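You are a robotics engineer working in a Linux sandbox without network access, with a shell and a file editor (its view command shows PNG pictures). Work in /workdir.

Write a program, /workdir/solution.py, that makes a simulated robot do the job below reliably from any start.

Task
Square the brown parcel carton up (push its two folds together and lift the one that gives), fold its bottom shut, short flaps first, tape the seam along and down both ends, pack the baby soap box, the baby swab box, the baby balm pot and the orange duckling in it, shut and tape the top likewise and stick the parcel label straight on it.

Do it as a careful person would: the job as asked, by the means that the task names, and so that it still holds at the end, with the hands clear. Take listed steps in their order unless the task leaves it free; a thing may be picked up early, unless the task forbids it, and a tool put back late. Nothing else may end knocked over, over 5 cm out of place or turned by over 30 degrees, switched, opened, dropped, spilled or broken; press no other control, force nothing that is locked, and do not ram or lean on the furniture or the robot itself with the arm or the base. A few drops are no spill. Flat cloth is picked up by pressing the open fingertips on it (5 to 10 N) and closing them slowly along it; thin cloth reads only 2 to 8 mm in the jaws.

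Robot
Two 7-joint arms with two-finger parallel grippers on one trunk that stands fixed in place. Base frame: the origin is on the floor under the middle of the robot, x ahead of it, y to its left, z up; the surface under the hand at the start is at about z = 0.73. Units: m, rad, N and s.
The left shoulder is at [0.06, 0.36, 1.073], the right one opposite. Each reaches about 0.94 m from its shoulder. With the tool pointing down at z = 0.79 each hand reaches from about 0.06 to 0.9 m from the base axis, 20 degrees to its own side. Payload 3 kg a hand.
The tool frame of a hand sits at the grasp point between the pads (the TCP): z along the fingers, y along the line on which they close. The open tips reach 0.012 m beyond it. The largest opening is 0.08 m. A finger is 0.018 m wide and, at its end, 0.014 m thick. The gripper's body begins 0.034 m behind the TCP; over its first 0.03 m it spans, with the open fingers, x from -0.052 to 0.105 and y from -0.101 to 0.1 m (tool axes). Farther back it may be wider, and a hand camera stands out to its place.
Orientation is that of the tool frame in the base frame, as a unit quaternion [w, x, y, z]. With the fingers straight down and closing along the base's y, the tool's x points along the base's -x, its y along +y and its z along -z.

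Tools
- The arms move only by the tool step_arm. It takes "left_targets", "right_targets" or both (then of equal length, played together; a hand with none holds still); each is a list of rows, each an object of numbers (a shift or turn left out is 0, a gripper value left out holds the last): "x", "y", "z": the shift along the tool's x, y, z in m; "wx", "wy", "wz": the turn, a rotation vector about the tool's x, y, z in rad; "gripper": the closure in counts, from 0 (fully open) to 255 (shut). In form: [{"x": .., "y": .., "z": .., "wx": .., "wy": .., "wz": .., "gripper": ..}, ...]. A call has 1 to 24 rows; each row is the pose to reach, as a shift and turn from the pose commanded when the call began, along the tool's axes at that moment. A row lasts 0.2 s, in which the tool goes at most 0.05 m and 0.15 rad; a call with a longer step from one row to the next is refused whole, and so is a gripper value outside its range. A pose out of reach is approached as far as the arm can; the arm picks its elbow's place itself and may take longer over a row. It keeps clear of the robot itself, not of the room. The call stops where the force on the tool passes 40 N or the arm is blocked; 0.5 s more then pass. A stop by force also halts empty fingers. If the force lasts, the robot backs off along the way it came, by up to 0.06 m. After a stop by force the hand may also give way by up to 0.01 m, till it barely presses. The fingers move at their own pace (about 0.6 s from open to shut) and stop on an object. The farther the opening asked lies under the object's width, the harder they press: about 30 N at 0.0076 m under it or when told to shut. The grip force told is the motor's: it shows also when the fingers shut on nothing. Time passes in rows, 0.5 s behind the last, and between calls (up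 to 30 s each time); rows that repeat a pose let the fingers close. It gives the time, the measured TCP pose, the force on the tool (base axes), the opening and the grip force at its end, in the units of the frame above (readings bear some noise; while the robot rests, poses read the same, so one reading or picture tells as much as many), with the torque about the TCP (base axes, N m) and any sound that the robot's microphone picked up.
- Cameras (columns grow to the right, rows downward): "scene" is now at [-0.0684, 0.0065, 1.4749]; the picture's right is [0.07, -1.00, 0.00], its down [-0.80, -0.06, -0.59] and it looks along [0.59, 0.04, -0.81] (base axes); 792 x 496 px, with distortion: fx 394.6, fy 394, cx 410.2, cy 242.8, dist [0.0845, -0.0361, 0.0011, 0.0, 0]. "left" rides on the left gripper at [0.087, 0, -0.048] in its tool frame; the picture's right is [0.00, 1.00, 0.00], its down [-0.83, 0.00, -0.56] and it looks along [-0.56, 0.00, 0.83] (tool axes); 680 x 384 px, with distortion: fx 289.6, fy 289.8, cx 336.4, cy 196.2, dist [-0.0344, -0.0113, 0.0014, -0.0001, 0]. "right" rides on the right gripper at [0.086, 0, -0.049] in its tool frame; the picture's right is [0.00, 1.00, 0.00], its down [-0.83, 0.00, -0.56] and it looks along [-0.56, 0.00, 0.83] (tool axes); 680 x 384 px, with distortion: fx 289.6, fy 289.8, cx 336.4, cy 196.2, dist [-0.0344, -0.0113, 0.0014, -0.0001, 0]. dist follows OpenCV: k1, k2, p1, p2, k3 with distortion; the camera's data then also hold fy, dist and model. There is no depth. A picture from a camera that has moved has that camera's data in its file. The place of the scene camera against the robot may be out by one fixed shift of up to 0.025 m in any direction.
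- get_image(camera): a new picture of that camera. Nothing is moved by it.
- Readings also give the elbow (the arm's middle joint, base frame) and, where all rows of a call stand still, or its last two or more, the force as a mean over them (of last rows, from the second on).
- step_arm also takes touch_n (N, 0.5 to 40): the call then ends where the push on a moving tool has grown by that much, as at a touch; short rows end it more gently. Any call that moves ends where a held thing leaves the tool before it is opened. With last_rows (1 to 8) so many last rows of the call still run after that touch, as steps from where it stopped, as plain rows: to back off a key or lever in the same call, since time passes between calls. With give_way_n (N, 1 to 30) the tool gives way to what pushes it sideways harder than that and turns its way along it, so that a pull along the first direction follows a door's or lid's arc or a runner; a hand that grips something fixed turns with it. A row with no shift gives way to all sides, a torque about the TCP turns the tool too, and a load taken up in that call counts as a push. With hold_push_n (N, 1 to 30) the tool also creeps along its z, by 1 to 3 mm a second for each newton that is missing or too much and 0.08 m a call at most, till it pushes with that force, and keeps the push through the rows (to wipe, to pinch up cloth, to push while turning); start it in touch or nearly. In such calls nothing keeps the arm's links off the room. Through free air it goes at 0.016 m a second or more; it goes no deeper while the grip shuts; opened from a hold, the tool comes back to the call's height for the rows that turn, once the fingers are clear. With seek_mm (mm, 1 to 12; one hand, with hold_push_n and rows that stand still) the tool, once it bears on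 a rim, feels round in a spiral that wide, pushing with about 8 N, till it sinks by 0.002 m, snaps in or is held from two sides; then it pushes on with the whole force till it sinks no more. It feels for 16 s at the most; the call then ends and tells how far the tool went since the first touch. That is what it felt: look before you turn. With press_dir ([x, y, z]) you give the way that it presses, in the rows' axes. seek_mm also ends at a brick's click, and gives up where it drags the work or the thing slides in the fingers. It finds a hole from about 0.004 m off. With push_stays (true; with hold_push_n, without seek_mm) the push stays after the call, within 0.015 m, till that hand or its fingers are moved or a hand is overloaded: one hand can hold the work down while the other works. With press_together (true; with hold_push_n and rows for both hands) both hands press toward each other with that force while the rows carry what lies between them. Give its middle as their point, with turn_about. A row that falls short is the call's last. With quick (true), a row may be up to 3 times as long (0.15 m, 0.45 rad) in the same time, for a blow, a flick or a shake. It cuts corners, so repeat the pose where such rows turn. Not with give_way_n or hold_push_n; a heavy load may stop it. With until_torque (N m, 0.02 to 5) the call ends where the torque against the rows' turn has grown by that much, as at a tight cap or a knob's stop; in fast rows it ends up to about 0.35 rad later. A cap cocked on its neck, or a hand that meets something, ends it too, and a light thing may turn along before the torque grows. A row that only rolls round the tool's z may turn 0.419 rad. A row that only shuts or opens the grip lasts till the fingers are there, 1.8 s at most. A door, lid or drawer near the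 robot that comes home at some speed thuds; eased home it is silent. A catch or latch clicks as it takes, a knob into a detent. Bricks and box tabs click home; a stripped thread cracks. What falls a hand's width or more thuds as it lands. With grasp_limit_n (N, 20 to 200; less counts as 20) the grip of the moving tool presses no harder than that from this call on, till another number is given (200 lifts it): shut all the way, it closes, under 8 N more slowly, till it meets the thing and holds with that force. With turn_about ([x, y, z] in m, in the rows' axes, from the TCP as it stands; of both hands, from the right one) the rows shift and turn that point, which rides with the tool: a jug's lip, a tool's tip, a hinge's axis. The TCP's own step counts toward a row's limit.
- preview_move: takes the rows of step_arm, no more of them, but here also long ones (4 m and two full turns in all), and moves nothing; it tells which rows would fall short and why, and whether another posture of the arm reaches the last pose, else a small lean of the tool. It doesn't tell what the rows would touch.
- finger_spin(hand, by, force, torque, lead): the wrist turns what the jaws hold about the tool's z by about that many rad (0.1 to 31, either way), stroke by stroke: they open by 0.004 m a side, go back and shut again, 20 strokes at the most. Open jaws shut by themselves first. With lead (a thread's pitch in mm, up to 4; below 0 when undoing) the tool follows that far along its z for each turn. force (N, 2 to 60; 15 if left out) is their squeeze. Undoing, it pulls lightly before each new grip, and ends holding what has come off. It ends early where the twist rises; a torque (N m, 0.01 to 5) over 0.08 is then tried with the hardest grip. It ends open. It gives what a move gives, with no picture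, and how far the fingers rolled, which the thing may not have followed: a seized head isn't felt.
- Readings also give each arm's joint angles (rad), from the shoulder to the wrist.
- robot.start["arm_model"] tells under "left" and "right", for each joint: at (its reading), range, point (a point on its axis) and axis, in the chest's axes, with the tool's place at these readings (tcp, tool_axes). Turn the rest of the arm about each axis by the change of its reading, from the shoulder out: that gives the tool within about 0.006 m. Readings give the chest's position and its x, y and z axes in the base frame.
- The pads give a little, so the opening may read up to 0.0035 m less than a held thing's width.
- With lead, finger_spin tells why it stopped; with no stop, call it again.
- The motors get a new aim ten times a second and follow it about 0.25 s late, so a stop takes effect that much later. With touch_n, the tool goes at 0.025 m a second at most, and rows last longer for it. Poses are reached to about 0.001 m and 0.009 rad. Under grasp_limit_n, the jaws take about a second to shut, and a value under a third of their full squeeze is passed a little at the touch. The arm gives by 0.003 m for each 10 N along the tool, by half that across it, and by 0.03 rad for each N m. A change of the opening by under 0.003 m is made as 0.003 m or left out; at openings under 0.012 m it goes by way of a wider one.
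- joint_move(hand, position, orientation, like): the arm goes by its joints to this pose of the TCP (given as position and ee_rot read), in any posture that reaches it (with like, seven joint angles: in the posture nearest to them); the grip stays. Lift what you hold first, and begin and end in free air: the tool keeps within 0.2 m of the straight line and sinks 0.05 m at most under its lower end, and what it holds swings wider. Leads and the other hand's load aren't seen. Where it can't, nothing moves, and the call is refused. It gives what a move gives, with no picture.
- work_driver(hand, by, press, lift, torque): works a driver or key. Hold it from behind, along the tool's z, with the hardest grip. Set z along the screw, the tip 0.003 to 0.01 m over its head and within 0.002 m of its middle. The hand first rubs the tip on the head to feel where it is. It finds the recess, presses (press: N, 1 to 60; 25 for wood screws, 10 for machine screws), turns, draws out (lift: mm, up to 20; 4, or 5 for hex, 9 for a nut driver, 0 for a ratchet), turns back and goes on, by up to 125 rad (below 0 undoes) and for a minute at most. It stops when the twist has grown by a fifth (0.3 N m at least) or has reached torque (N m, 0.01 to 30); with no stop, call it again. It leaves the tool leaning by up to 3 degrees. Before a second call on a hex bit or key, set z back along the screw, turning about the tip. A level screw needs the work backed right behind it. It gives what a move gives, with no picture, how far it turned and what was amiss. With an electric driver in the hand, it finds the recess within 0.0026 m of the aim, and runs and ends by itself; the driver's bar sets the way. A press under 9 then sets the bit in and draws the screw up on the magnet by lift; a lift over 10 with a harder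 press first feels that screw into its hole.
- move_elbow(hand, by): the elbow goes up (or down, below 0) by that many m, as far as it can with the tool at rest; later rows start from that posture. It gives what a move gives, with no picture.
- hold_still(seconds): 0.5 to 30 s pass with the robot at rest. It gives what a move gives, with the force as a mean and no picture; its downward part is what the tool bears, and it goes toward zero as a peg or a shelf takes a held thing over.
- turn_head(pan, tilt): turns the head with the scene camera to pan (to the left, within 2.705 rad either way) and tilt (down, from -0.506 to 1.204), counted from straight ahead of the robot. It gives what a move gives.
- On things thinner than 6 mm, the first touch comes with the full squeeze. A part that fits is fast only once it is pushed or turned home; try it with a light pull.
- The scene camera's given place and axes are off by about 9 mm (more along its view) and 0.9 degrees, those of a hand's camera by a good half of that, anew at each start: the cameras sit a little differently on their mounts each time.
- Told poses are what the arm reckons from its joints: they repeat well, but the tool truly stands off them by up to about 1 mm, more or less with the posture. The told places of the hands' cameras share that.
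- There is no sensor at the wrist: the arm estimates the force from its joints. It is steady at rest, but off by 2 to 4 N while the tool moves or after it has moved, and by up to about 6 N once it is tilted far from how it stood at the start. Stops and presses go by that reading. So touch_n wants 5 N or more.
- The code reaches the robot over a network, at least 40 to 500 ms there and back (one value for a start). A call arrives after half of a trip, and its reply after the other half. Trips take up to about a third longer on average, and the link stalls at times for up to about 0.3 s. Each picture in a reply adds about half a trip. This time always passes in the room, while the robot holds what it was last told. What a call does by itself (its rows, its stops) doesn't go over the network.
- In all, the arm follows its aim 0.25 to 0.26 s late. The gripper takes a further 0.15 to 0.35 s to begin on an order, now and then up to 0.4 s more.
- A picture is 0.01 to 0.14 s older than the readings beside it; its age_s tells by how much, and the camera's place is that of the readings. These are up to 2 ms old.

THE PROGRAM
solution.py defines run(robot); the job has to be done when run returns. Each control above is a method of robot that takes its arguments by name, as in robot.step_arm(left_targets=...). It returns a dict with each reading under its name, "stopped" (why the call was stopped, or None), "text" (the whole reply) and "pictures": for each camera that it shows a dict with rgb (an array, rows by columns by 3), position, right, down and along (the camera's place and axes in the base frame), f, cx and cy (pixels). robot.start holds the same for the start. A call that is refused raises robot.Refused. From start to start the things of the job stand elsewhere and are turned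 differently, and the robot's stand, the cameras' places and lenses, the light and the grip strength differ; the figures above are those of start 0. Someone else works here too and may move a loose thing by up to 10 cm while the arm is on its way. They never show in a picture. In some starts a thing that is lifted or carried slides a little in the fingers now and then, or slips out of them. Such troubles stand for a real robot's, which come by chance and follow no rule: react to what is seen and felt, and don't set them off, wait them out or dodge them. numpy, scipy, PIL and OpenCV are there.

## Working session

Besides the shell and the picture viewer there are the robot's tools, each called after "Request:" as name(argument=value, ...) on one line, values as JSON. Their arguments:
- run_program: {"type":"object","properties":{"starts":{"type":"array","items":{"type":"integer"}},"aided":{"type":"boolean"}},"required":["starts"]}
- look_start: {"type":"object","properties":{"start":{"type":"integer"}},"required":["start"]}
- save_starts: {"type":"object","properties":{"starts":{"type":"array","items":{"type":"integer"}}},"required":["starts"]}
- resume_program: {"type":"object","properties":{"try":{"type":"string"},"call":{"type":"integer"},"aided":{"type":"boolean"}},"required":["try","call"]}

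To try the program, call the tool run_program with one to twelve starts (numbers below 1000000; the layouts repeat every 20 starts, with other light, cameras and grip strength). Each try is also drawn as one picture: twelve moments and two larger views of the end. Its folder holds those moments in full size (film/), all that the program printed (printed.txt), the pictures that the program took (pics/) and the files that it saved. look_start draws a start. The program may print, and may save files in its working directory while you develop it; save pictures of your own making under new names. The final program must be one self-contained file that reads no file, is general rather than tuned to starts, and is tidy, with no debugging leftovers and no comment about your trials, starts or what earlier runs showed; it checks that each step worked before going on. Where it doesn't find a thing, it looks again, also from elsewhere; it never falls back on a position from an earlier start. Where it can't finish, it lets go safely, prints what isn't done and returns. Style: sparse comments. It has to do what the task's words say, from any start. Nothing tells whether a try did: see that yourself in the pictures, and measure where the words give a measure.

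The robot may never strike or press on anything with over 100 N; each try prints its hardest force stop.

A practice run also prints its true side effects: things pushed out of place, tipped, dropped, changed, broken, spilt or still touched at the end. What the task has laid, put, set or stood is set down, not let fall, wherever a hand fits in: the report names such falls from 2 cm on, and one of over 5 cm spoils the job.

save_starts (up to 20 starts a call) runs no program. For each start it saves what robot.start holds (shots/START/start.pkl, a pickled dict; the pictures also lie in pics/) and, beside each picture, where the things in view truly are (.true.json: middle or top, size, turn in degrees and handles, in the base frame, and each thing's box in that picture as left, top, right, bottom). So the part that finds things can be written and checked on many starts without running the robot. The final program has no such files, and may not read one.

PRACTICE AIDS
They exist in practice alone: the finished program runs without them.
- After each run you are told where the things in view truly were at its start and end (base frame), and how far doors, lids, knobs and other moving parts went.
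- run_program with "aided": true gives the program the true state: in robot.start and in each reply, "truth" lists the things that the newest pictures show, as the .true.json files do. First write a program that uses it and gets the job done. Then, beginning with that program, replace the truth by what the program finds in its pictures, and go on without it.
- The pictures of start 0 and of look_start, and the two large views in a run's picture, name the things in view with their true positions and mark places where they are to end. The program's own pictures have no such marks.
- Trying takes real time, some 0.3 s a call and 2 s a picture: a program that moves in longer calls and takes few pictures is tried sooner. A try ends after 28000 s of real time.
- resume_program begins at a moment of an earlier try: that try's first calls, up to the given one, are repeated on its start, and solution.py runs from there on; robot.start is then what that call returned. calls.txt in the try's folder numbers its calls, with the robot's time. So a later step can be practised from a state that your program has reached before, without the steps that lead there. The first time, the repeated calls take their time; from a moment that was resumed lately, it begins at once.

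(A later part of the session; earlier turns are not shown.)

View /tmp/seam.png

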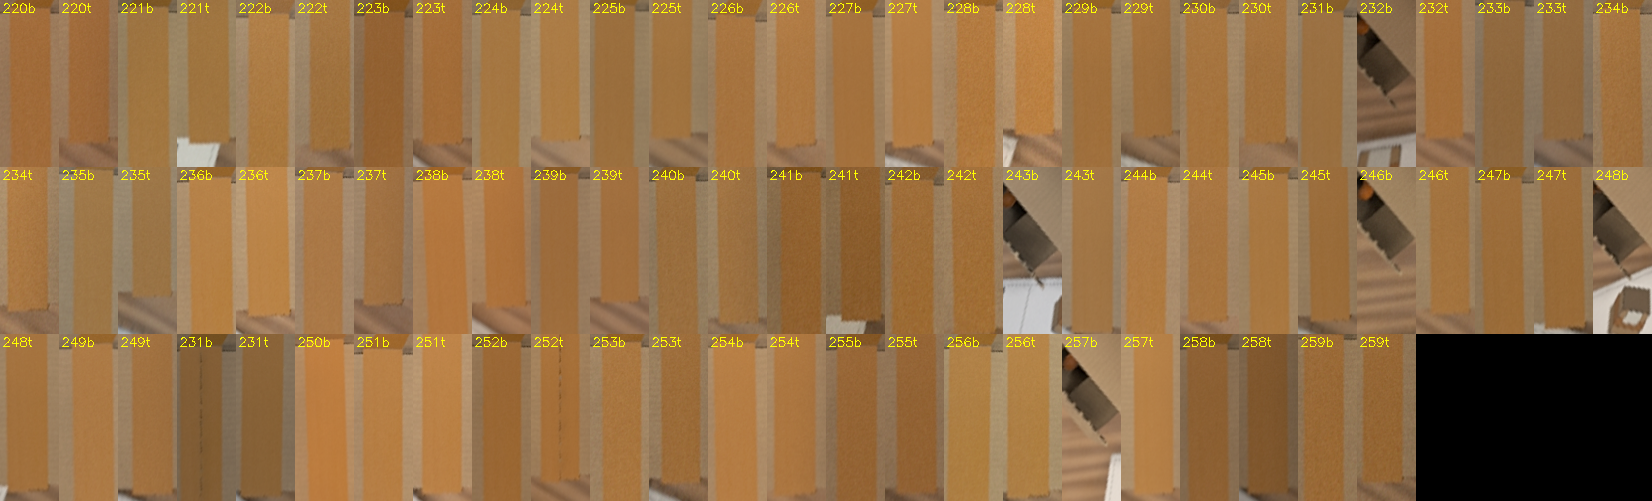

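```bash
cd /workdir && ls && cmp solution.py old/final_133.py && echo same && wc -l solution.py src/*.py && diff -r src src_133 | head -150; cat mk.sh
```

```text
__pycache__
dev
mk.sh
old
pics
runs
shots
solution.py
src
src_079
src_087
src_090
src_095
src_098
src_099
src_106
src_117
src_124
src_133
st19
start0
same
  1670 solution.py
   262 src/a_core.py
   113 src/aid.py
   552 src/b_see.py
   837 src/c_job.py
    26 src/d_run.py
   129 src/shadow.py
  3589 total
diff -r src/b_see.py src_133/b_see.py
383,385c383
<         widths = {turn: np.ptp(np.vstack(parts) @ rot(Z, turn) @ Y) for turn in range(0, 180, 15)}
<         holds = {0: widths[0]} if 0 in self.holds else self.holds
<         spare = {turn: width for turn, width in widths.items() if width < 0.07}
---
>         holds = {0: high[1] - low[1]} if 0 in self.holds else self.holds
387,388c385,386
<                     **dict(self.packing, holds=holds, spare=spare, rounding=0, roll=-self.roll, board=self.board,
<                            lifted=True, pose=self.pose.copy()))
---
>                     **dict(self.packing, holds=holds, spare={}, rounding=0, roll=-self.roll, board=self.board, lifted=True,
>                            pose=self.pose.copy()))
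diff -r src/c_job.py src_133/c_job.py
61,62c61
<         askew = np.clip(width - min(gift.holds.values()), 0, 0.005)
<         ways.append((0.01 * strain + askew, hand_shape(pose, min(0.08, width + 0.012)), pose, width))
---
>         ways.append((0.01 * strain + max(0, width - min(gift.holds.values())), hand_shape(pose, min(0.08, width + 0.012)), pose, width))
741,745d739
<         def lower(height):
<             if self.move({'left': shifted(grasp, height * Z)}, speed=0.025, touch_n=10):
<                 gift.blocked.append(grasp)
<                 raise Setback('the hand met something at the ' + gift.name)
< 
748,749c742
<         self.travel({'left': shifted(grasp, 0.085 * Z)}, height=1.0, grip=counts(width + 0.012))
<         lower(0.045)
---
>         self.travel({'left': shifted(grasp, 0.045 * Z)}, height=1.0, grip=counts(width + 0.012))
757,758c750,753
<         lower(0)
<         if self.arms.grip('left', SHUT, limit=20) < min(width, *gift.holds.values()) - 0.014:
---
>         if self.move({'left': grasp}, speed=0.025, touch_n=10):
>             gift.blocked.append(grasp)
>             raise Setback('the hand met something at the ' + gift.name)
>         if self.arms.grip('left', SHUT, limit=20) < width - 0.014:
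#!/bin/bash
# mk.sh FIRST LAST MAXSET [STATE.pkl]     or: mk.sh final
cd /workdir
if [ "$1" = final ]; then cat src/a_core.py src/b_see.py src/c_job.py src/d_run.py > solution.py
else
  ST=None; BASE=0
  if [ -n "$4" ]; then ST="'$(base64 -w0 $4)'"; BASE=$(basename $4 .pkl | cut -d_ -f3); echo "resume at call $BASE"; fi
  { cat src/a_core.py src/b_see.py src/c_job.py src/d_run.py src/shadow.py; echo "FIRST, LAST, MAXSET, BASE = $1, $2, $3, $BASE"; echo "STATE = $ST"; echo "HOOK = '$(echo "$HOOK" | base64 -w0)'"; } > solution.py
fi
python3 -m py_compile solution.py
```

```bash
cd /workdir && ./mk.sh final && cp solution.py old/final_135.py && cp -r src src_135 && cat src/c_job.py | sed -n 1,420p
```

```text
def together(*steps):
    return {h: [step[h] for step in steps] for h in steps[0]}


def gun_grasp(roller, R):
    """The gun's x runs from the handle to the roller. The hand all but rests on the handle, so that the gun cannot sag."""
    return roller + R @ vec(-0.181, 0.033, 0), R @ down(0, -18)


def clamp(point, axis, half, pitch, roll=0.0):
    """Open fingertips on two opposite walls."""
    poses = {}
    for h, s in SIDE.items():
        n = s * rot(Z, axis) @ X
        up = rot(s * n, roll) @ Z
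        R = frame(-n * cos(pitch) - up * sin(pitch), n * sin(pitch) - up * cos(pitch))
        poses[h] = point + n * (half + TIP * cos(pitch) + 0.009 * abs(sin(pitch))), R
    return poses


def hand_shape(pose, opening):
    fingers = [block((-0.009, 0, 0.009), (-opening / 2 - thick, opening / 2 + thick), (z,))
               for thick, z in ((0.014, TIP), (0.02, -0.01), (0.026, -0.034))]
    body = block((-0.019, 0.019), np.linspace(-0.1, 0.1, 15), (-0.035, -0.05, -0.07, -0.1, -0.15))
    bracket = block((-0.054, 0.07, 0.1), np.linspace(-0.02, 0.02, 5), (-0.05, -0.06, -0.07, -0.085))
    return pose[0] + np.vstack([*fingers, body, bracket, drum(0, 0, 0.044, (-0.12, -0.18, -0.25))]) @ pose[1].T


def open_carton(place, yaw):
    return [(place, yaw, 0.16, 0.075, TABLE + 0.165, 0), (place, yaw, 0.105, 0.126, TABLE + 0.17, 0)]


def make_gifts():
    """Packed in two stacks. holds: the hand's turns against a gift, and its width there; level: the TCP's height on it."""
    duckling = (egg(vec(-0.0005, 0, 0.012), vec(0.026, 0.0196, 0.0145)), egg(vec(0.0125, 0, 0.034), 0.012),
                egg(vec(0.027, 0, 0.033), 0.004), egg(vec(-0.027, 0, 0.023), 0.005))
    return [Gift('baby soap box', [block((-0.04, 0.04), (-0.026, 0.026), (0, 0.032))], yellow, range(0, 180, 30),
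                 holds={0: 0.052, -10: 0.055, 10: 0.055}, level=0.03, inset=0.004, tilt=28, side=-1, across=0.031),
            Gift('baby swab box', [block((-0.037, 0.037), (-0.024, 0.024), (0, 0.042))], teal, range(0, 180, 30),
                 holds={90: 0.074}, spare={0: 0.048}, level=0.04, inset=0.008, tilt=30, side=1, across=0.044),
            Gift('baby balm pot', [drum(0, 0, 0.0255, (0, 0.04))], pale, (), rounding=0.025,
                 holds=dict.fromkeys(range(0, 180, 15), 0.051), level=0.034, inset=0, tilt=24, side=-1, across=0.026),
            Gift('orange duckling', duckling, orange, range(0, 360, 45), rounding=0.019, roll=119,
                 holds={0: 0.04, -15: 0.041, 15: 0.041, -30: 0.044, 30: 0.044},
                 level=0.019, inset=0.001, tilt=25, side=1, across=0.04)]


def grasps(gift, to_pack=True):
    """The ways in which the left hand can take the gift: the strain on the arm, the hand's shape, pose and width."""
    ways = []
    holds, tilts = (gift.holds, [gift.tilt]) if to_pack else ({**gift.holds, **gift.spare}, [0, gift.tilt])
    for (turn, width), half, tilt in itertools.product(holds.items(), (0, 180), tilts):
        yaw = gift.yaw + turn + half
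        pose = gift.place + gift.inset * rot(Z, yaw) @ X + (TABLE + gift.foot(gift.pose) + gift.level) * Z, down(yaw, tilt)
        (_, reach, bend), nearest = posture('left', pose), posture('left', at_height(pose, 0.92))[1]
        roll = abs(wrist_roll('left', pose) + 45)
        strain = np.maximum(0, ((roll - 140) / 20, (reach - 0.69) / 0.02, (0.25 - nearest) / 0.03, -bend / 0.3)).sum()
        strain += 3 * sum(np.linalg.norm(p - pose[0]) < 0.006 and np.linalg.norm(R - pose[1]) < 0.2 for p, R in gift.blocked)
        askew = np.clip(width - min(gift.holds.values()), 0, 0.005)
        ways.append((0.01 * strain + askew, hand_shape(pose, min(0.08, width + 0.012)), pose, width))
    return ways


def best_grasp(ways, columns, shift=0.0):
    """The room round the hand, there and on through the shift, less the strain; the pose; the width."""
    stops = np.array([0 * Z, shift / 2 + 0.07 * Z, shift + 0 * Z])[:, None]
    return max(((min(clearance(np.vstack(shape + stops), columns), 0.015) - strain, pose, width)
                for strain, shape, pose, width in ways), key=lambda way: way[0])


class Job:
    """Each stage looks, and either finds its part done (True) or makes the next move toward that."""

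    def __init__(self, robot):
        self.arms = Arms(robot)
        self.eyes = Eyes(self.arms)
        self.move, self.travel, self.find = self.arms.move, self.arms.travel, self.eyes.find
        self.flat, self.inverted, self.upright = Flat(), Box(0.1865), Box(0.1135)
        self.carton, self.gifts = self.flat, make_gifts()
        self.gun = Gun(vec(0.65, -0.55, 0))
        self.label = Thing('parcel label', 'left', lying_label(0.075), white, (0.65, 0.2, 0), (0.02, 0.02, 30), 0.01,
                           range(-80, 81, 20), [(-20, 0.08, 0.25)])
        self.armed, self.gun_fell, self.taken_from = False, False, None

    def stages(self):
        closing = (('fold the %s shut', self.shut), ('tape the %s', self.seal))
        return [('look over the table', self.plan),
                ('lay the tape gun aside', lambda: self.lay_gun(self.gun_park)),
                ('square the carton up', self.square),
                *[(words % 'bottom', stage) for words, stage in closing],
                ('turn the carton over', self.turn_over),
                ('open the top', self.open_up),
                *[('pack the ' + gift.name, lambda k=k: self.pack(k)) for k, gift in enumerate(self.gifts)],
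                *[(words % 'top', stage) for words, stage in closing],
                ('stick the label on', self.stick),
                ('put the tape gun back', lambda: self.lay_gun(self.gun_home))]

    def let_go(self):
        """Set down whatever is held and lift the hands away."""
        self.arms.wait()
        if self.armed and self.arms.opening('right') > 0.015:
            with suppress(Setback):
                self.arms.rise(['right'], 0.98, speed=0.08)
                self.put_gun(self.gun_park)
        if self.armed:
            self.gun.pose[:], self.gun_fell = (*self.arms.pose('right')[0][:2] + (0.22, 0), 0), True
        if self.taken_from and self.arms.opening('left') > 0.02:
            with suppress(Setback):
                self.set_down(self.taken_from)
        self.armed, self.taken_from = False, None
        for hand in SIDE:
            if self.arms.now[hand + '_grip_force'] > 5 and self.arms.opening(hand) > 0.002:
                with suppress(Setback):
                    self.move({hand: at_height(self.arms.aim[hand], TABLE + TIP)}, speed=0.025, touch_n=6)
                self.arms.grip(hand, counts(self.arms.opening(hand) + 0.014))
        with suppress(Setback):
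            self.arms.withdraw()

    def plan(self):
        """Find the things, and choose where to work: in reach of both arms, clear of the table's edge and the gifts."""
        views = self.eyes.survey()
        for thing in (self.flat, self.gun, self.label, *self.gifts):
            nearby = thing in self.gifts[1:]
            if nearby:
                thing.pose[:2] = self.gifts[0].pose[:2]
            pose, share = thing.match([v for v in views if v.camera == thing.hand], 0.2 if nearby else 0.3)
            if share > FOUND:
                thing.pose = pose
            else:
                self.find(thing)
        self.edge = 0.1 + border(views, vec(0.1, -0.15, TABLE), X, 0.35 * Y)
        end = -1.1 + border(views, vec(0.55, -1.1, TABLE), Y, 0.12 * X)
        middle, size, yaw = cv2.minAreaRect(np.float32([gift.pose[:2] for gift in self.gifts]))
        self.board = vec(*middle, 0), yaw, size[0] / 2 + 0.052, size[1] / 2 + 0.052, TABLE + BOARD, 0
        for gift in self.gifts:
            gift.board = self.board

        def first_clear(places):
            return next((p for p in places if clearance(p[None], [self.board]) > 0.15), places[-1])

        self.spot = first_clear([vec(max(0.46, self.edge + 0.105), y, 0) for y in np.arange(-0.16, -0.32, -0.005)])
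        self.tape_spot = first_clear([vec(0.06, -0.36, 0) + 0.475 * rot(Z, a) @ X for a in range(25, 5, -1)])
        self.flip_spot = vec(max(0.48, self.edge + 0.11), self.spot[1], 0)
        while clearance(self.flip_spot + block((-0.1, 0, 0.1), (0.1,), (0,)), [self.board]) < 0.1 and self.flip_spot[1] > -0.32:
            self.flip_spot[1] -= 0.01
        self.inverted.pose[:3] = *self.spot[:2], 90
        self.gun_home = self.gun.pose.copy()
        self.gun_park = vec(max(0.65, self.edge + 0.32), max(min(self.spot[1] - 0.5, self.gun_home[1]), end + 0.06), 0)
        return True

    def obstacles(self, gifts):
        """The feeder, its label and these gifts."""
        place, yaw = self.label.place, self.label.yaw
        return [(place + 0.026 * rot(Z, yaw) @ X, yaw, 0.06, 0.06, TABLE + 0.075, 0),
                (place, yaw, 0.057, 0.038, TABLE + 0.075, 0), *[gift.column() for gift in gifts]]

    # The tape gun

    def lay_gun(self, pose):
        gun = self.find(*self.gun.fallen()) if self.gun_fell else self.find(self.gun)
        if not gun.roll and np.linalg.norm(gun.pose[:2] - pose[:2]) < 0.015 and abs(wrap(gun.yaw - pose[2])) < 6:
            self.gun_fell = False
            self.arms.rest()
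            return True
        if abs(gun.roll) == 90:
            self.tip_over(gun)
        elif self.gun_fell and self.hemmed_in(gun):
            self.drag(gun)
        elif gun.roll:
            self.upend(gun)
        else:
            self.take_gun()
            self.put_gun(pose)

    def take_gun(self):
        gun = self.find(self.gun)
        grasp = gun_grasp(gun.place + (TABLE + 0.029) * Z, rot(Z, gun.yaw))
        self.travel({'right': shifted(grasp, 0.06 * Z)}, grip=70)
        self.eyes.confirm(gun, 'right')
        self.move({'right': grasp}, speed=0.06)
        if abs(self.arms.grip('right', SHUT) - 0.022) > 0.004:
            raise Setback('the gun is not in the hand')
        self.armed = True
        self.move({'right': shifted(grasp, 0.1 * Z)}, speed=0.08)

    def put_gun(self, pose):
        grasp = gun_grasp(vec(pose[0], pose[1], TABLE + 0.029), rot(Z, pose[2]))
        if self.gun_fell:
            beside = self.arms.aim['right'][0][1] < self.tape_spot[1] - 0.3
            self.arms.carry('right', shifted(grasp, 0.08 * Z), 0.85 if beside else CLEAR, speed=0.15)
        self.move({'right': shifted(grasp, 0.08 * Z)}, speed=0.2, spin=40)
        self.move({'right': shifted(grasp, 0.018 * Z)}, speed=0.05)
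        self.move({'right': shifted(grasp, 0.002 * Z)}, speed=0.02, touch_n=12)
        self.arms.grip('right', 70)
        self.gun.pose, self.armed = pose.copy(), False
        self.move({'right': shifted(grasp, 0.15 * Z)})

    def standing(self):
        box = self.carton
        return [] if box is self.flat else [(box.place, box.yaw, 0.11, 0.08, box.rim[2] + 0.06, 0)]

    def hemmed_in(self, gun):
        """Its handle is out of reach, or too near the carton or what stands at the back of the table."""
        back = vec(self.edge + 0.78, 0, 0), 0, 0.3, 0.47, 1.0, 0
        hands = [(gun.point(x), down(gun.yaw, -18)) for x in (-0.18, -0.27)]
        return any(clearance(hand_shape(pose, 0.06), [back, *self.standing()]) < 0.01 or posture('right', pose)[1] > 0.69
                   for pose in hands)

    def tip_over(self, gun):
        """It stands on an edge: carry it aside by its roll and tip it over onto its plate."""
        half, side = easier_half('right', gun.hub(), gun.yaw), sin(gun.roll)

        def hand(up=0.0, angle=0.0):
            R, lean = rot(Z, gun.yaw) @ rot(X, -side * angle), rot(Y, -gun.pitch)
            foot = gun.hub() + rot(Z, gun.yaw) @ vec(0, 0.028 * side, -0.104)
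            return foot + R @ (vec(0, -0.028 * side, 0.052) + (0.038 + up) * lean @ Z), R @ lean @ down(half)

        self.travel({'right': shifted(hand(), 0.06 * Z)}, grip=OPEN)
        if self.move({'right': hand()}, speed=0.025, touch_n=10) or abs(self.arms.grip('right', SHUT) - 0.057) > 0.011:
            raise Setback('the gun is not in the hand')
        gun.pose[2] = -25
        gun.pose[:2] += (self.gun_park + vec(-0.08, 0.11 - 0.07 * side, 0) - gun.hub())[:2]
        self.arms.carry('right', shifted(hand(), 0.02 * Z), 1.1, speed=0.15)
        self.move({'right': [shifted(hand(0, angle), 0.002 * Z) for angle in range(0, 46, 9)]}, speed=0.04, spin=20)
        self.arms.grip('right', OPEN)
        self.move({'right': hand(0.09, 45)}, speed=0.03)
        self.arms.rise(['right'], CLEAR)

    def drag(self, gun):
        """Press the fingertips on it and slide it into the open, the wrist kept far out to clear the carton."""
        hub = gun.hub()
        past = vec(max(self.tape_spot[0] + 0.21, min(hub[0], self.edge + 0.4)), self.tape_spot[1] - 0.18, hub[2])
        end = hub + (self.gun_park + vec(-0.17, 0.08, 0) - gun.middle()) * (1, 1, 0)
        points = [*(np.linspace(hub, past, 6) if hub[1] > past[1] else [hub]), end]

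        def press(point, turn):
            poses = [by_tips(point, rot(Z, azimuth('right', point)) @ rot(Y, -lean) @ down(turn)) for lean in range(-10, 41, 5)]
            return next((pose for pose in poses if posture('right', shifted(pose, 0.05 * Z))[1] < 0.695), poses[-1])

        way = max(([press(point, turn) for point in points] for turn in (0, 75, -75, 180)),
                  key=lambda way: min(clearance(np.vstack([hand_shape(pose, 0) for pose in way]), self.standing()), 0.025))
        self.travel({'right': shifted(way[0], 0.05 * Z)}, grip=SHUT)
        if not self.move({'right': shifted(way[0], -0.012 * Z)}, speed=0.02, touch_n=7):
            raise Setback('the fingers missed the gun')
        lower = self.arms.aim['right'][0] - way[0][0] - 0.003 * Z
        self.move({'right': [shifted(pose, lower) for pose in way]}, speed=0.05)
        gun.pose[:2] += (end - hub)[:2]
        self.arms.rise(['right'], CLEAR)

    def upend(self, gun):
        """Lift it by the tail, so that it swings down in a light grip, and lay it out the other way round."""
        tail, length = gun.point(-0.27), 0.27
        half = easier_half('right', tail, gun.yaw)

        def hand(roller, yaw, angle, turn, lean=0.0):
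            R = rot(Z, yaw)
            return roller - length * R @ rot(Y, angle) @ X, R @ rot(Y, -lean) @ down(turn)

        roller = tail + length * rot(Z, gun.yaw) @ X
        self.travel({'right': shifted(hand(roller, gun.yaw, 0, half), 0.06 * Z)}, grip=70)
        self.move({'right': hand(roller, gun.yaw, 0, half)}, speed=0.05)
        if abs(self.arms.grip('right', SHUT, limit=20) - 0.022) > 0.004:
            raise Setback('the gun is not in the hand')
        self.move({'right': [hand(roller, gun.yaw, angle, half) for angle in range(10, 91, 10)]}, speed=0.06)
        gun.pose[:] = *self.gun_park[:2], -35
        roller = gun.point(0)
        self.arms.carry('right', shifted(hand(roller, gun.yaw, 70, 180 - half, 42), 0.04 * Z), tail[2] + 0.3, speed=0.1)
        self.move({'right': [hand(roller, gun.yaw, angle, 180 - half, 0.6 * angle) for angle in range(70, -1, -10)]}, speed=0.06)
        self.arms.grip('right', 70)
        self.arms.rise(['right'], CLEAR)

    # Squaring up

    def square(self):
        self.carton = self.find(self.carton, self.inverted if self.carton is self.flat else self.flat)
        if self.carton is self.inverted:
            if abs(self.inverted.pose[3] - 90) > 12:
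                raise Setback('its corners are not square')
            return True
        fold = vec(max(0.28, self.edge + 0.015), self.spot[1], 0)
        if self.flat.pose[3] > 12:
            self.square_up(self.flat)
        elif abs(self.flat.yaw) > 4 or np.linalg.norm(self.flat.place - fold) > 0.015:
            self.fetch(self.flat, fold)
        else:
            self.break_open(self.flat)

    def fetch(self, flat, fold):
        """Slide the flat carton in front of the hands, fingertips on both rows of flaps."""

        def touch(point, yaw, lift=0.0):
            return {h: by_tips(point + rot(Z, yaw) @ vec(0, 0.105 * s, TABLE + 0.0045 + lift), down(yaw - 90 * s, -4))
                    for h, s in SIDE.items()}

        def room(ends):
            first, last = touch(ends[0], flat.yaw)['left'], touch(ends[1], 0)['left']
            gap = clearance(np.vstack([hand_shape(first, 0.06), hand_shape(last, 0.06)]), self.obstacles(self.gifts))
            return min(gap, 0.008, 0.698 - posture('left', first)[1])

        start, end = max(((flat.place + along * rot(Z, flat.yaw) @ X, fold + along * X) for along in (0.2, 0.15, 0.1, 0.05)), key=room)
        self.travel(touch(start, flat.yaw, 0.03), height=1.0, grip=60)
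        self.eyes.confirm(flat, *SIDE)
        self.move(touch(start, flat.yaw), speed=0.03)
        aside = vec(start[0], end[1], 0) * 0.3 + end * 0.7
        self.move(together(touch(aside, flat.yaw * 0.6), touch(end, 0)), speed=0.05, spin=15)
        flat.pose[:3] = fold
        self.move(touch(end, 0, 0.1))

    def break_open(self, flat):
        """Push the two folds together and lift the far one. The near fingertip has to bear on the lower layer."""
        u, level = rot(Z, flat.yaw) @ X, TABLE + 0.0006

        def pinch(angle, gap, lift=0.0):
            lean, overlap = np.interp(angle, (25, 50), (3, 12)), np.interp(angle, (10, 40), (0, 0.012))
            near = flat.place - (0.009 + gap) * u + (level + 0.009 * sin(lean) + lift) * Z
            far = flat.place + (0.219 + 0.15 * cos(angle) + gap) * u
            far += (TABLE + 0.002 + 0.15 * (sin(angle) - sin(2)) - overlap + lift) * Z
            return {'left': by_tips(near, down(flat.yaw, -lean)), 'right': by_tips(far, down(flat.yaw, -2))}

        def span():
            return np.linalg.norm(self.arms.pose('left')[0] - self.arms.pose('right')[0])

        aside = dict(pinch(20, 0.025, 0.1), left=shifted(pinch(20, 0.025, 0.1)['left'], 0.2 * Y))
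        self.travel(aside, grip=SHUT)
        self.move(pinch(2, 0.015, 0.03))
        self.eyes.confirm(flat, *SIDE)
        self.move(pinch(2, 0.015, 0.003), speed=0.03)
        if self.move({'left': pinch(2, 0.015, -0.004)['left']}, speed=0.005, touch_n=6):
            level += np.clip(self.arms.pose('left')[0][2] - pinch(2, 0.015)['left'][0][2] + 0.0008, -0.001, 0.0015)
        self.move(together(pinch(2, 0.015, 0.0005), pinch(2, 0.002, 0.0005), pinch(2, 0)), speed=0.03)
        gap = 0.0
        with self.arms.clamping():
            for push in (24, 32, 35.5):
                gap -= (push - max(np.linalg.norm(self.arms.force(h)) for h in SIDE)) / 2400
                self.move(pinch(2, gap), speed=0.015)
            shut = span()
            self.move(together(pinch(7, gap), pinch(12, gap + 0.003), pinch(20, -0.009), pinch(30, -0.005)), speed=0.02)
            if span() > shut - 0.004:
                self.move(together(pinch(15, -0.005), pinch(2, -0.005)), speed=0.04)
                raise Setback('the folds do not give')
            self.move(together(*[pinch(a, -0.003) for a in (40, 50, 60)]), speed=0.04)
        self.move(together(pinch(50, 0), pinch(40, 0), pinch(30, 0), pinch(20, 0.005), pinch(20, 0.02),
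                           pinch(20, 0.025, 0.1)), speed=0.06)
        self.move(aside)
        flat.pose[3] = 20

    def square_up(self, flat):
        """Lift the carton by a bottom flap and bend it well past square against the left hand."""
        u, n = rot(Z, flat.yaw).T[:2]
        R = rot(u, 45) @ down(flat.yaw + 180)
        edge = flat.place + (0.15 * cos(flat.pose[3]) + 0.05) * u - 0.1305 * n
        under = edge + 0.021 * n + (TABLE + 0.018) * Z - 0.04 * R[:, 1] - TIP * R[:, 2]
        self.travel({'right': (under - 0.06 * n + 0.03 * Z, R)}, grip=OPEN)
        self.eyes.confirm(flat, 'right')
        self.move({'right': [(under - 0.05 * n, R), (under, R)]}, speed=0.08)
        self.move({'right': (under - 0.014 * n + 0.02 * Z, R)}, speed=0.025, grip=128)
        self.move({'right': (under - 0.028 * n + 0.05 * Z, R)}, speed=0.025, grip=SHUT)
        self.check_pinch('right')
        self.move({'right': (under - 0.028 * n + 0.25 * Z, R)}, speed=0.1)
        crease = self.spot + vec(0.02, 0.105, TABLE + 0.328)

        def held(angle):
            return crease + 0.05 * rot(Z, -angle) @ X, down(180 - angle)

        post = crease + vec(-0.12, 0.0175, -0.068), down(-90, -45)
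        self.travel({'left': shifted(post, 0.1 * Y)}, grip=SHUT)
        self.move({'right': held(15)}, speed=0.1, spin=20)
        self.check_pinch('right')
        self.move({'left': post}, speed=0.06)
        self.move({'right': [held(a) for a in range(20, 141, 10)]}, spin=25)
        self.arms.wait(8)
        self.move({'right': [held(a) for a in range(130, 79, -10)]}, spin=25)
        self.move({'left': shifted(post, vec(0, 0.15, 0.05))})
        self.check_pinch('right')
        stand = self.spot + vec(0.076, 0.055, TABLE + 0.243), down(90)
        self.move({'right': [at_height(stand, crease[2]), shifted(stand, 0.02 * Z)]}, speed=0.1)
        self.move({'right': shifted(stand, 0.001 * Z)}, speed=0.02)
        self.arms.grip('right', 100)
        self.move({'right': at_height(stand, CLEAR)})
        self.carton, self.inverted.pose = self.inverted, vec(*self.spot[:2], 90, 90, 0, 0, 0, 0)

    def check_pinch(self, hand):
        if not 0.002 < self.arms.opening(hand) < 0.007:
            raise Setback('the flap is not in the fingers')

    # Flaps

    def shut(self):
        box = self.find(self.carton)
        if min(box.shorts) < (45 if min(box.longs) < 30 else 20):
            self.fold_shorts(box)
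        elif min(box.longs) < 30:
            self.fold_longs(box)
        else:
            return True

    def fold_shorts(self, box):
        """Crease both short flaps inward at once, so that the pushes cancel."""

        def push(angle, up=0.0, out=0.0):
            poses = {}
            for h, s in SIDE.items():
                e = s * box.toward(Y)[0]
                R = frame(-Z * cos(22) - e * sin(22), box.toward(-X)[1])
                touch = box.rim + e * (0.1065 - 0.048 * sin(angle) + 0.002 * cos(angle) + out)
                touch += Z * (-0.004 + 0.048 * cos(angle) + 0.002 * sin(angle) + up)
                poses[h] = by_tips(touch + 0.052 * R[:, 1] * np.sign(R[:, 1] @ e), R)
            return poses

        splay = max(0, -min(box.shorts))
        out = 0.012 + 0.07 * sin(splay)
        self.travel(push(0, 0.03, out + 0.01), grip=OPEN)
        self.eyes.confirm(box, *SIDE)
        self.move(push(0, min(0, 0.0755 * cos(splay) - 0.062), out + 0.004), speed=0.1)
        self.move(together(*[push(a) for a in (0, 15, 30, 45, 60, 75, 90, 100, 106)]), speed=0.04)
        self.arms.wait(2)
        self.move(together(push(90), push(60), push(40, 0.01), push(0, 0.09, 0.08)), speed=0.1)
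        box.shorts[:] = 63
```

Request:
run_program(starts=[250])

```text
start 250: the program ran to its end; ended at 1597 s after 734 calls; force stops 0; side effects: none; picture: runs/135_start250/film.png
truly, at the start (base frame, m): brown parcel carton middle [0.549, -0.197, 0.732], turned 11.0 degrees; baby soap box middle [0.57, 0.155, 0.754], turned -72.0 degrees; brown parcel carton inside top [0.559, -0.246, 0.808], turned 11.0 degrees; baby swab box middle [0.534, 0.021, 0.759], turned -62.0 degrees; baby balm pot middle [0.49, 0.119, 0.758], turned -156.0 degrees; orange duckling middle [0.614, 0.057, 0.761], turned 134.0 degrees; parcel label middle [0.734, 0.09, 0.805], turned -88.0 degrees; brown parcel carton left wall middle [0.519, -0.203, 0.738], turned to 2.0 degrees (shut 90.0, open 0.0); brown parcel carton left bottom flap middle [0.537, -0.291, 0.738], turned to 0.0 degrees (shut 90.0, open 0.0); brown parcel carton front bottom flap middle [0.568, -0.289, 0.732], turned to 0.0 degrees (shut 90.0, open 0.0); brown parcel carton left top flap middle [0.502, -0.115, 0.738], turned to 0.0 degrees (shut 90.0, open 0.0); gift board middle [0.554, 0.087, 0.734], turned -156.0 degrees; brown parcel carton front top flap middle [0.53, -0.105, 0.732], turned to 0.0 degrees (shut 90.0, open 0.0); label feeder middle [0.76, 0.091, 0.767], turned -88.0 degrees; brown parcel carton back wall middle [0.696, -0.167, 0.741], turned to 178.0 degrees (shut 90.0, open 0.0); brown parcel carton back bottom flap middle [0.715, -0.259, 0.741], turned to 0.0 degrees (shut 90.0, open 0.0)
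truly, at the end (base frame, m): brown parcel carton middle [0.456, -0.27, 0.787], turned 165.0 degrees; parcel label middle [0.487, -0.167, 0.845], turned -105.0 degrees; blue tape gun middle [0.636, -0.569, 0.759], turned 14.0 degrees
truly, parts that move: brown parcel carton left wall turns from 90 (shut) to 0 (open) degrees: 2 at the start, 2 to 135 on the way, 89.8 at the end; brown parcel carton left bottom flap turns from 90 (shut) to 0 (open) degrees: 0 at the start, 0 to 113 on the way, 89.7 at the end; brown parcel carton front bottom flap turns from 90 (shut) to 0 (open) degrees: 0 at the start, -1 to 90.3 on the way, 90 at the end; brown parcel carton left top flap turns from 90 (shut) to 0 (open) degrees: 0 at the start, -80.9 to 110.2 on the way, 89.7 at the end; brown parcel carton front top flap turns from 90 (shut) to 0 (open) degrees: 0 at the start, -79.1 to 90.3 on the way, 89.8 at the end; brown parcel carton back wall turns from 90 (shut) to 0 (open) degrees: 178 at the start, 45 to 178 on the way, 90.2 at the end; brown parcel carton back bottom flap turns from 90 (shut) to 0 (open) degrees: 0 at the start, -25.1 to 90.3 on the way, 90 at the end; brown parcel carton back top flap turns from 90 (shut) to 0 (open) degrees: 0 at the start, -80 to 90.3 on the way, 89.9 at the end
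While trying to tape the bottom: stopped in row 5 (right hand): the held thing left the tool; the commanded pose is now the measured one
While trying to pack the orange duckling: the carton has been moved
The parcel is packed, taped and labelled.
```

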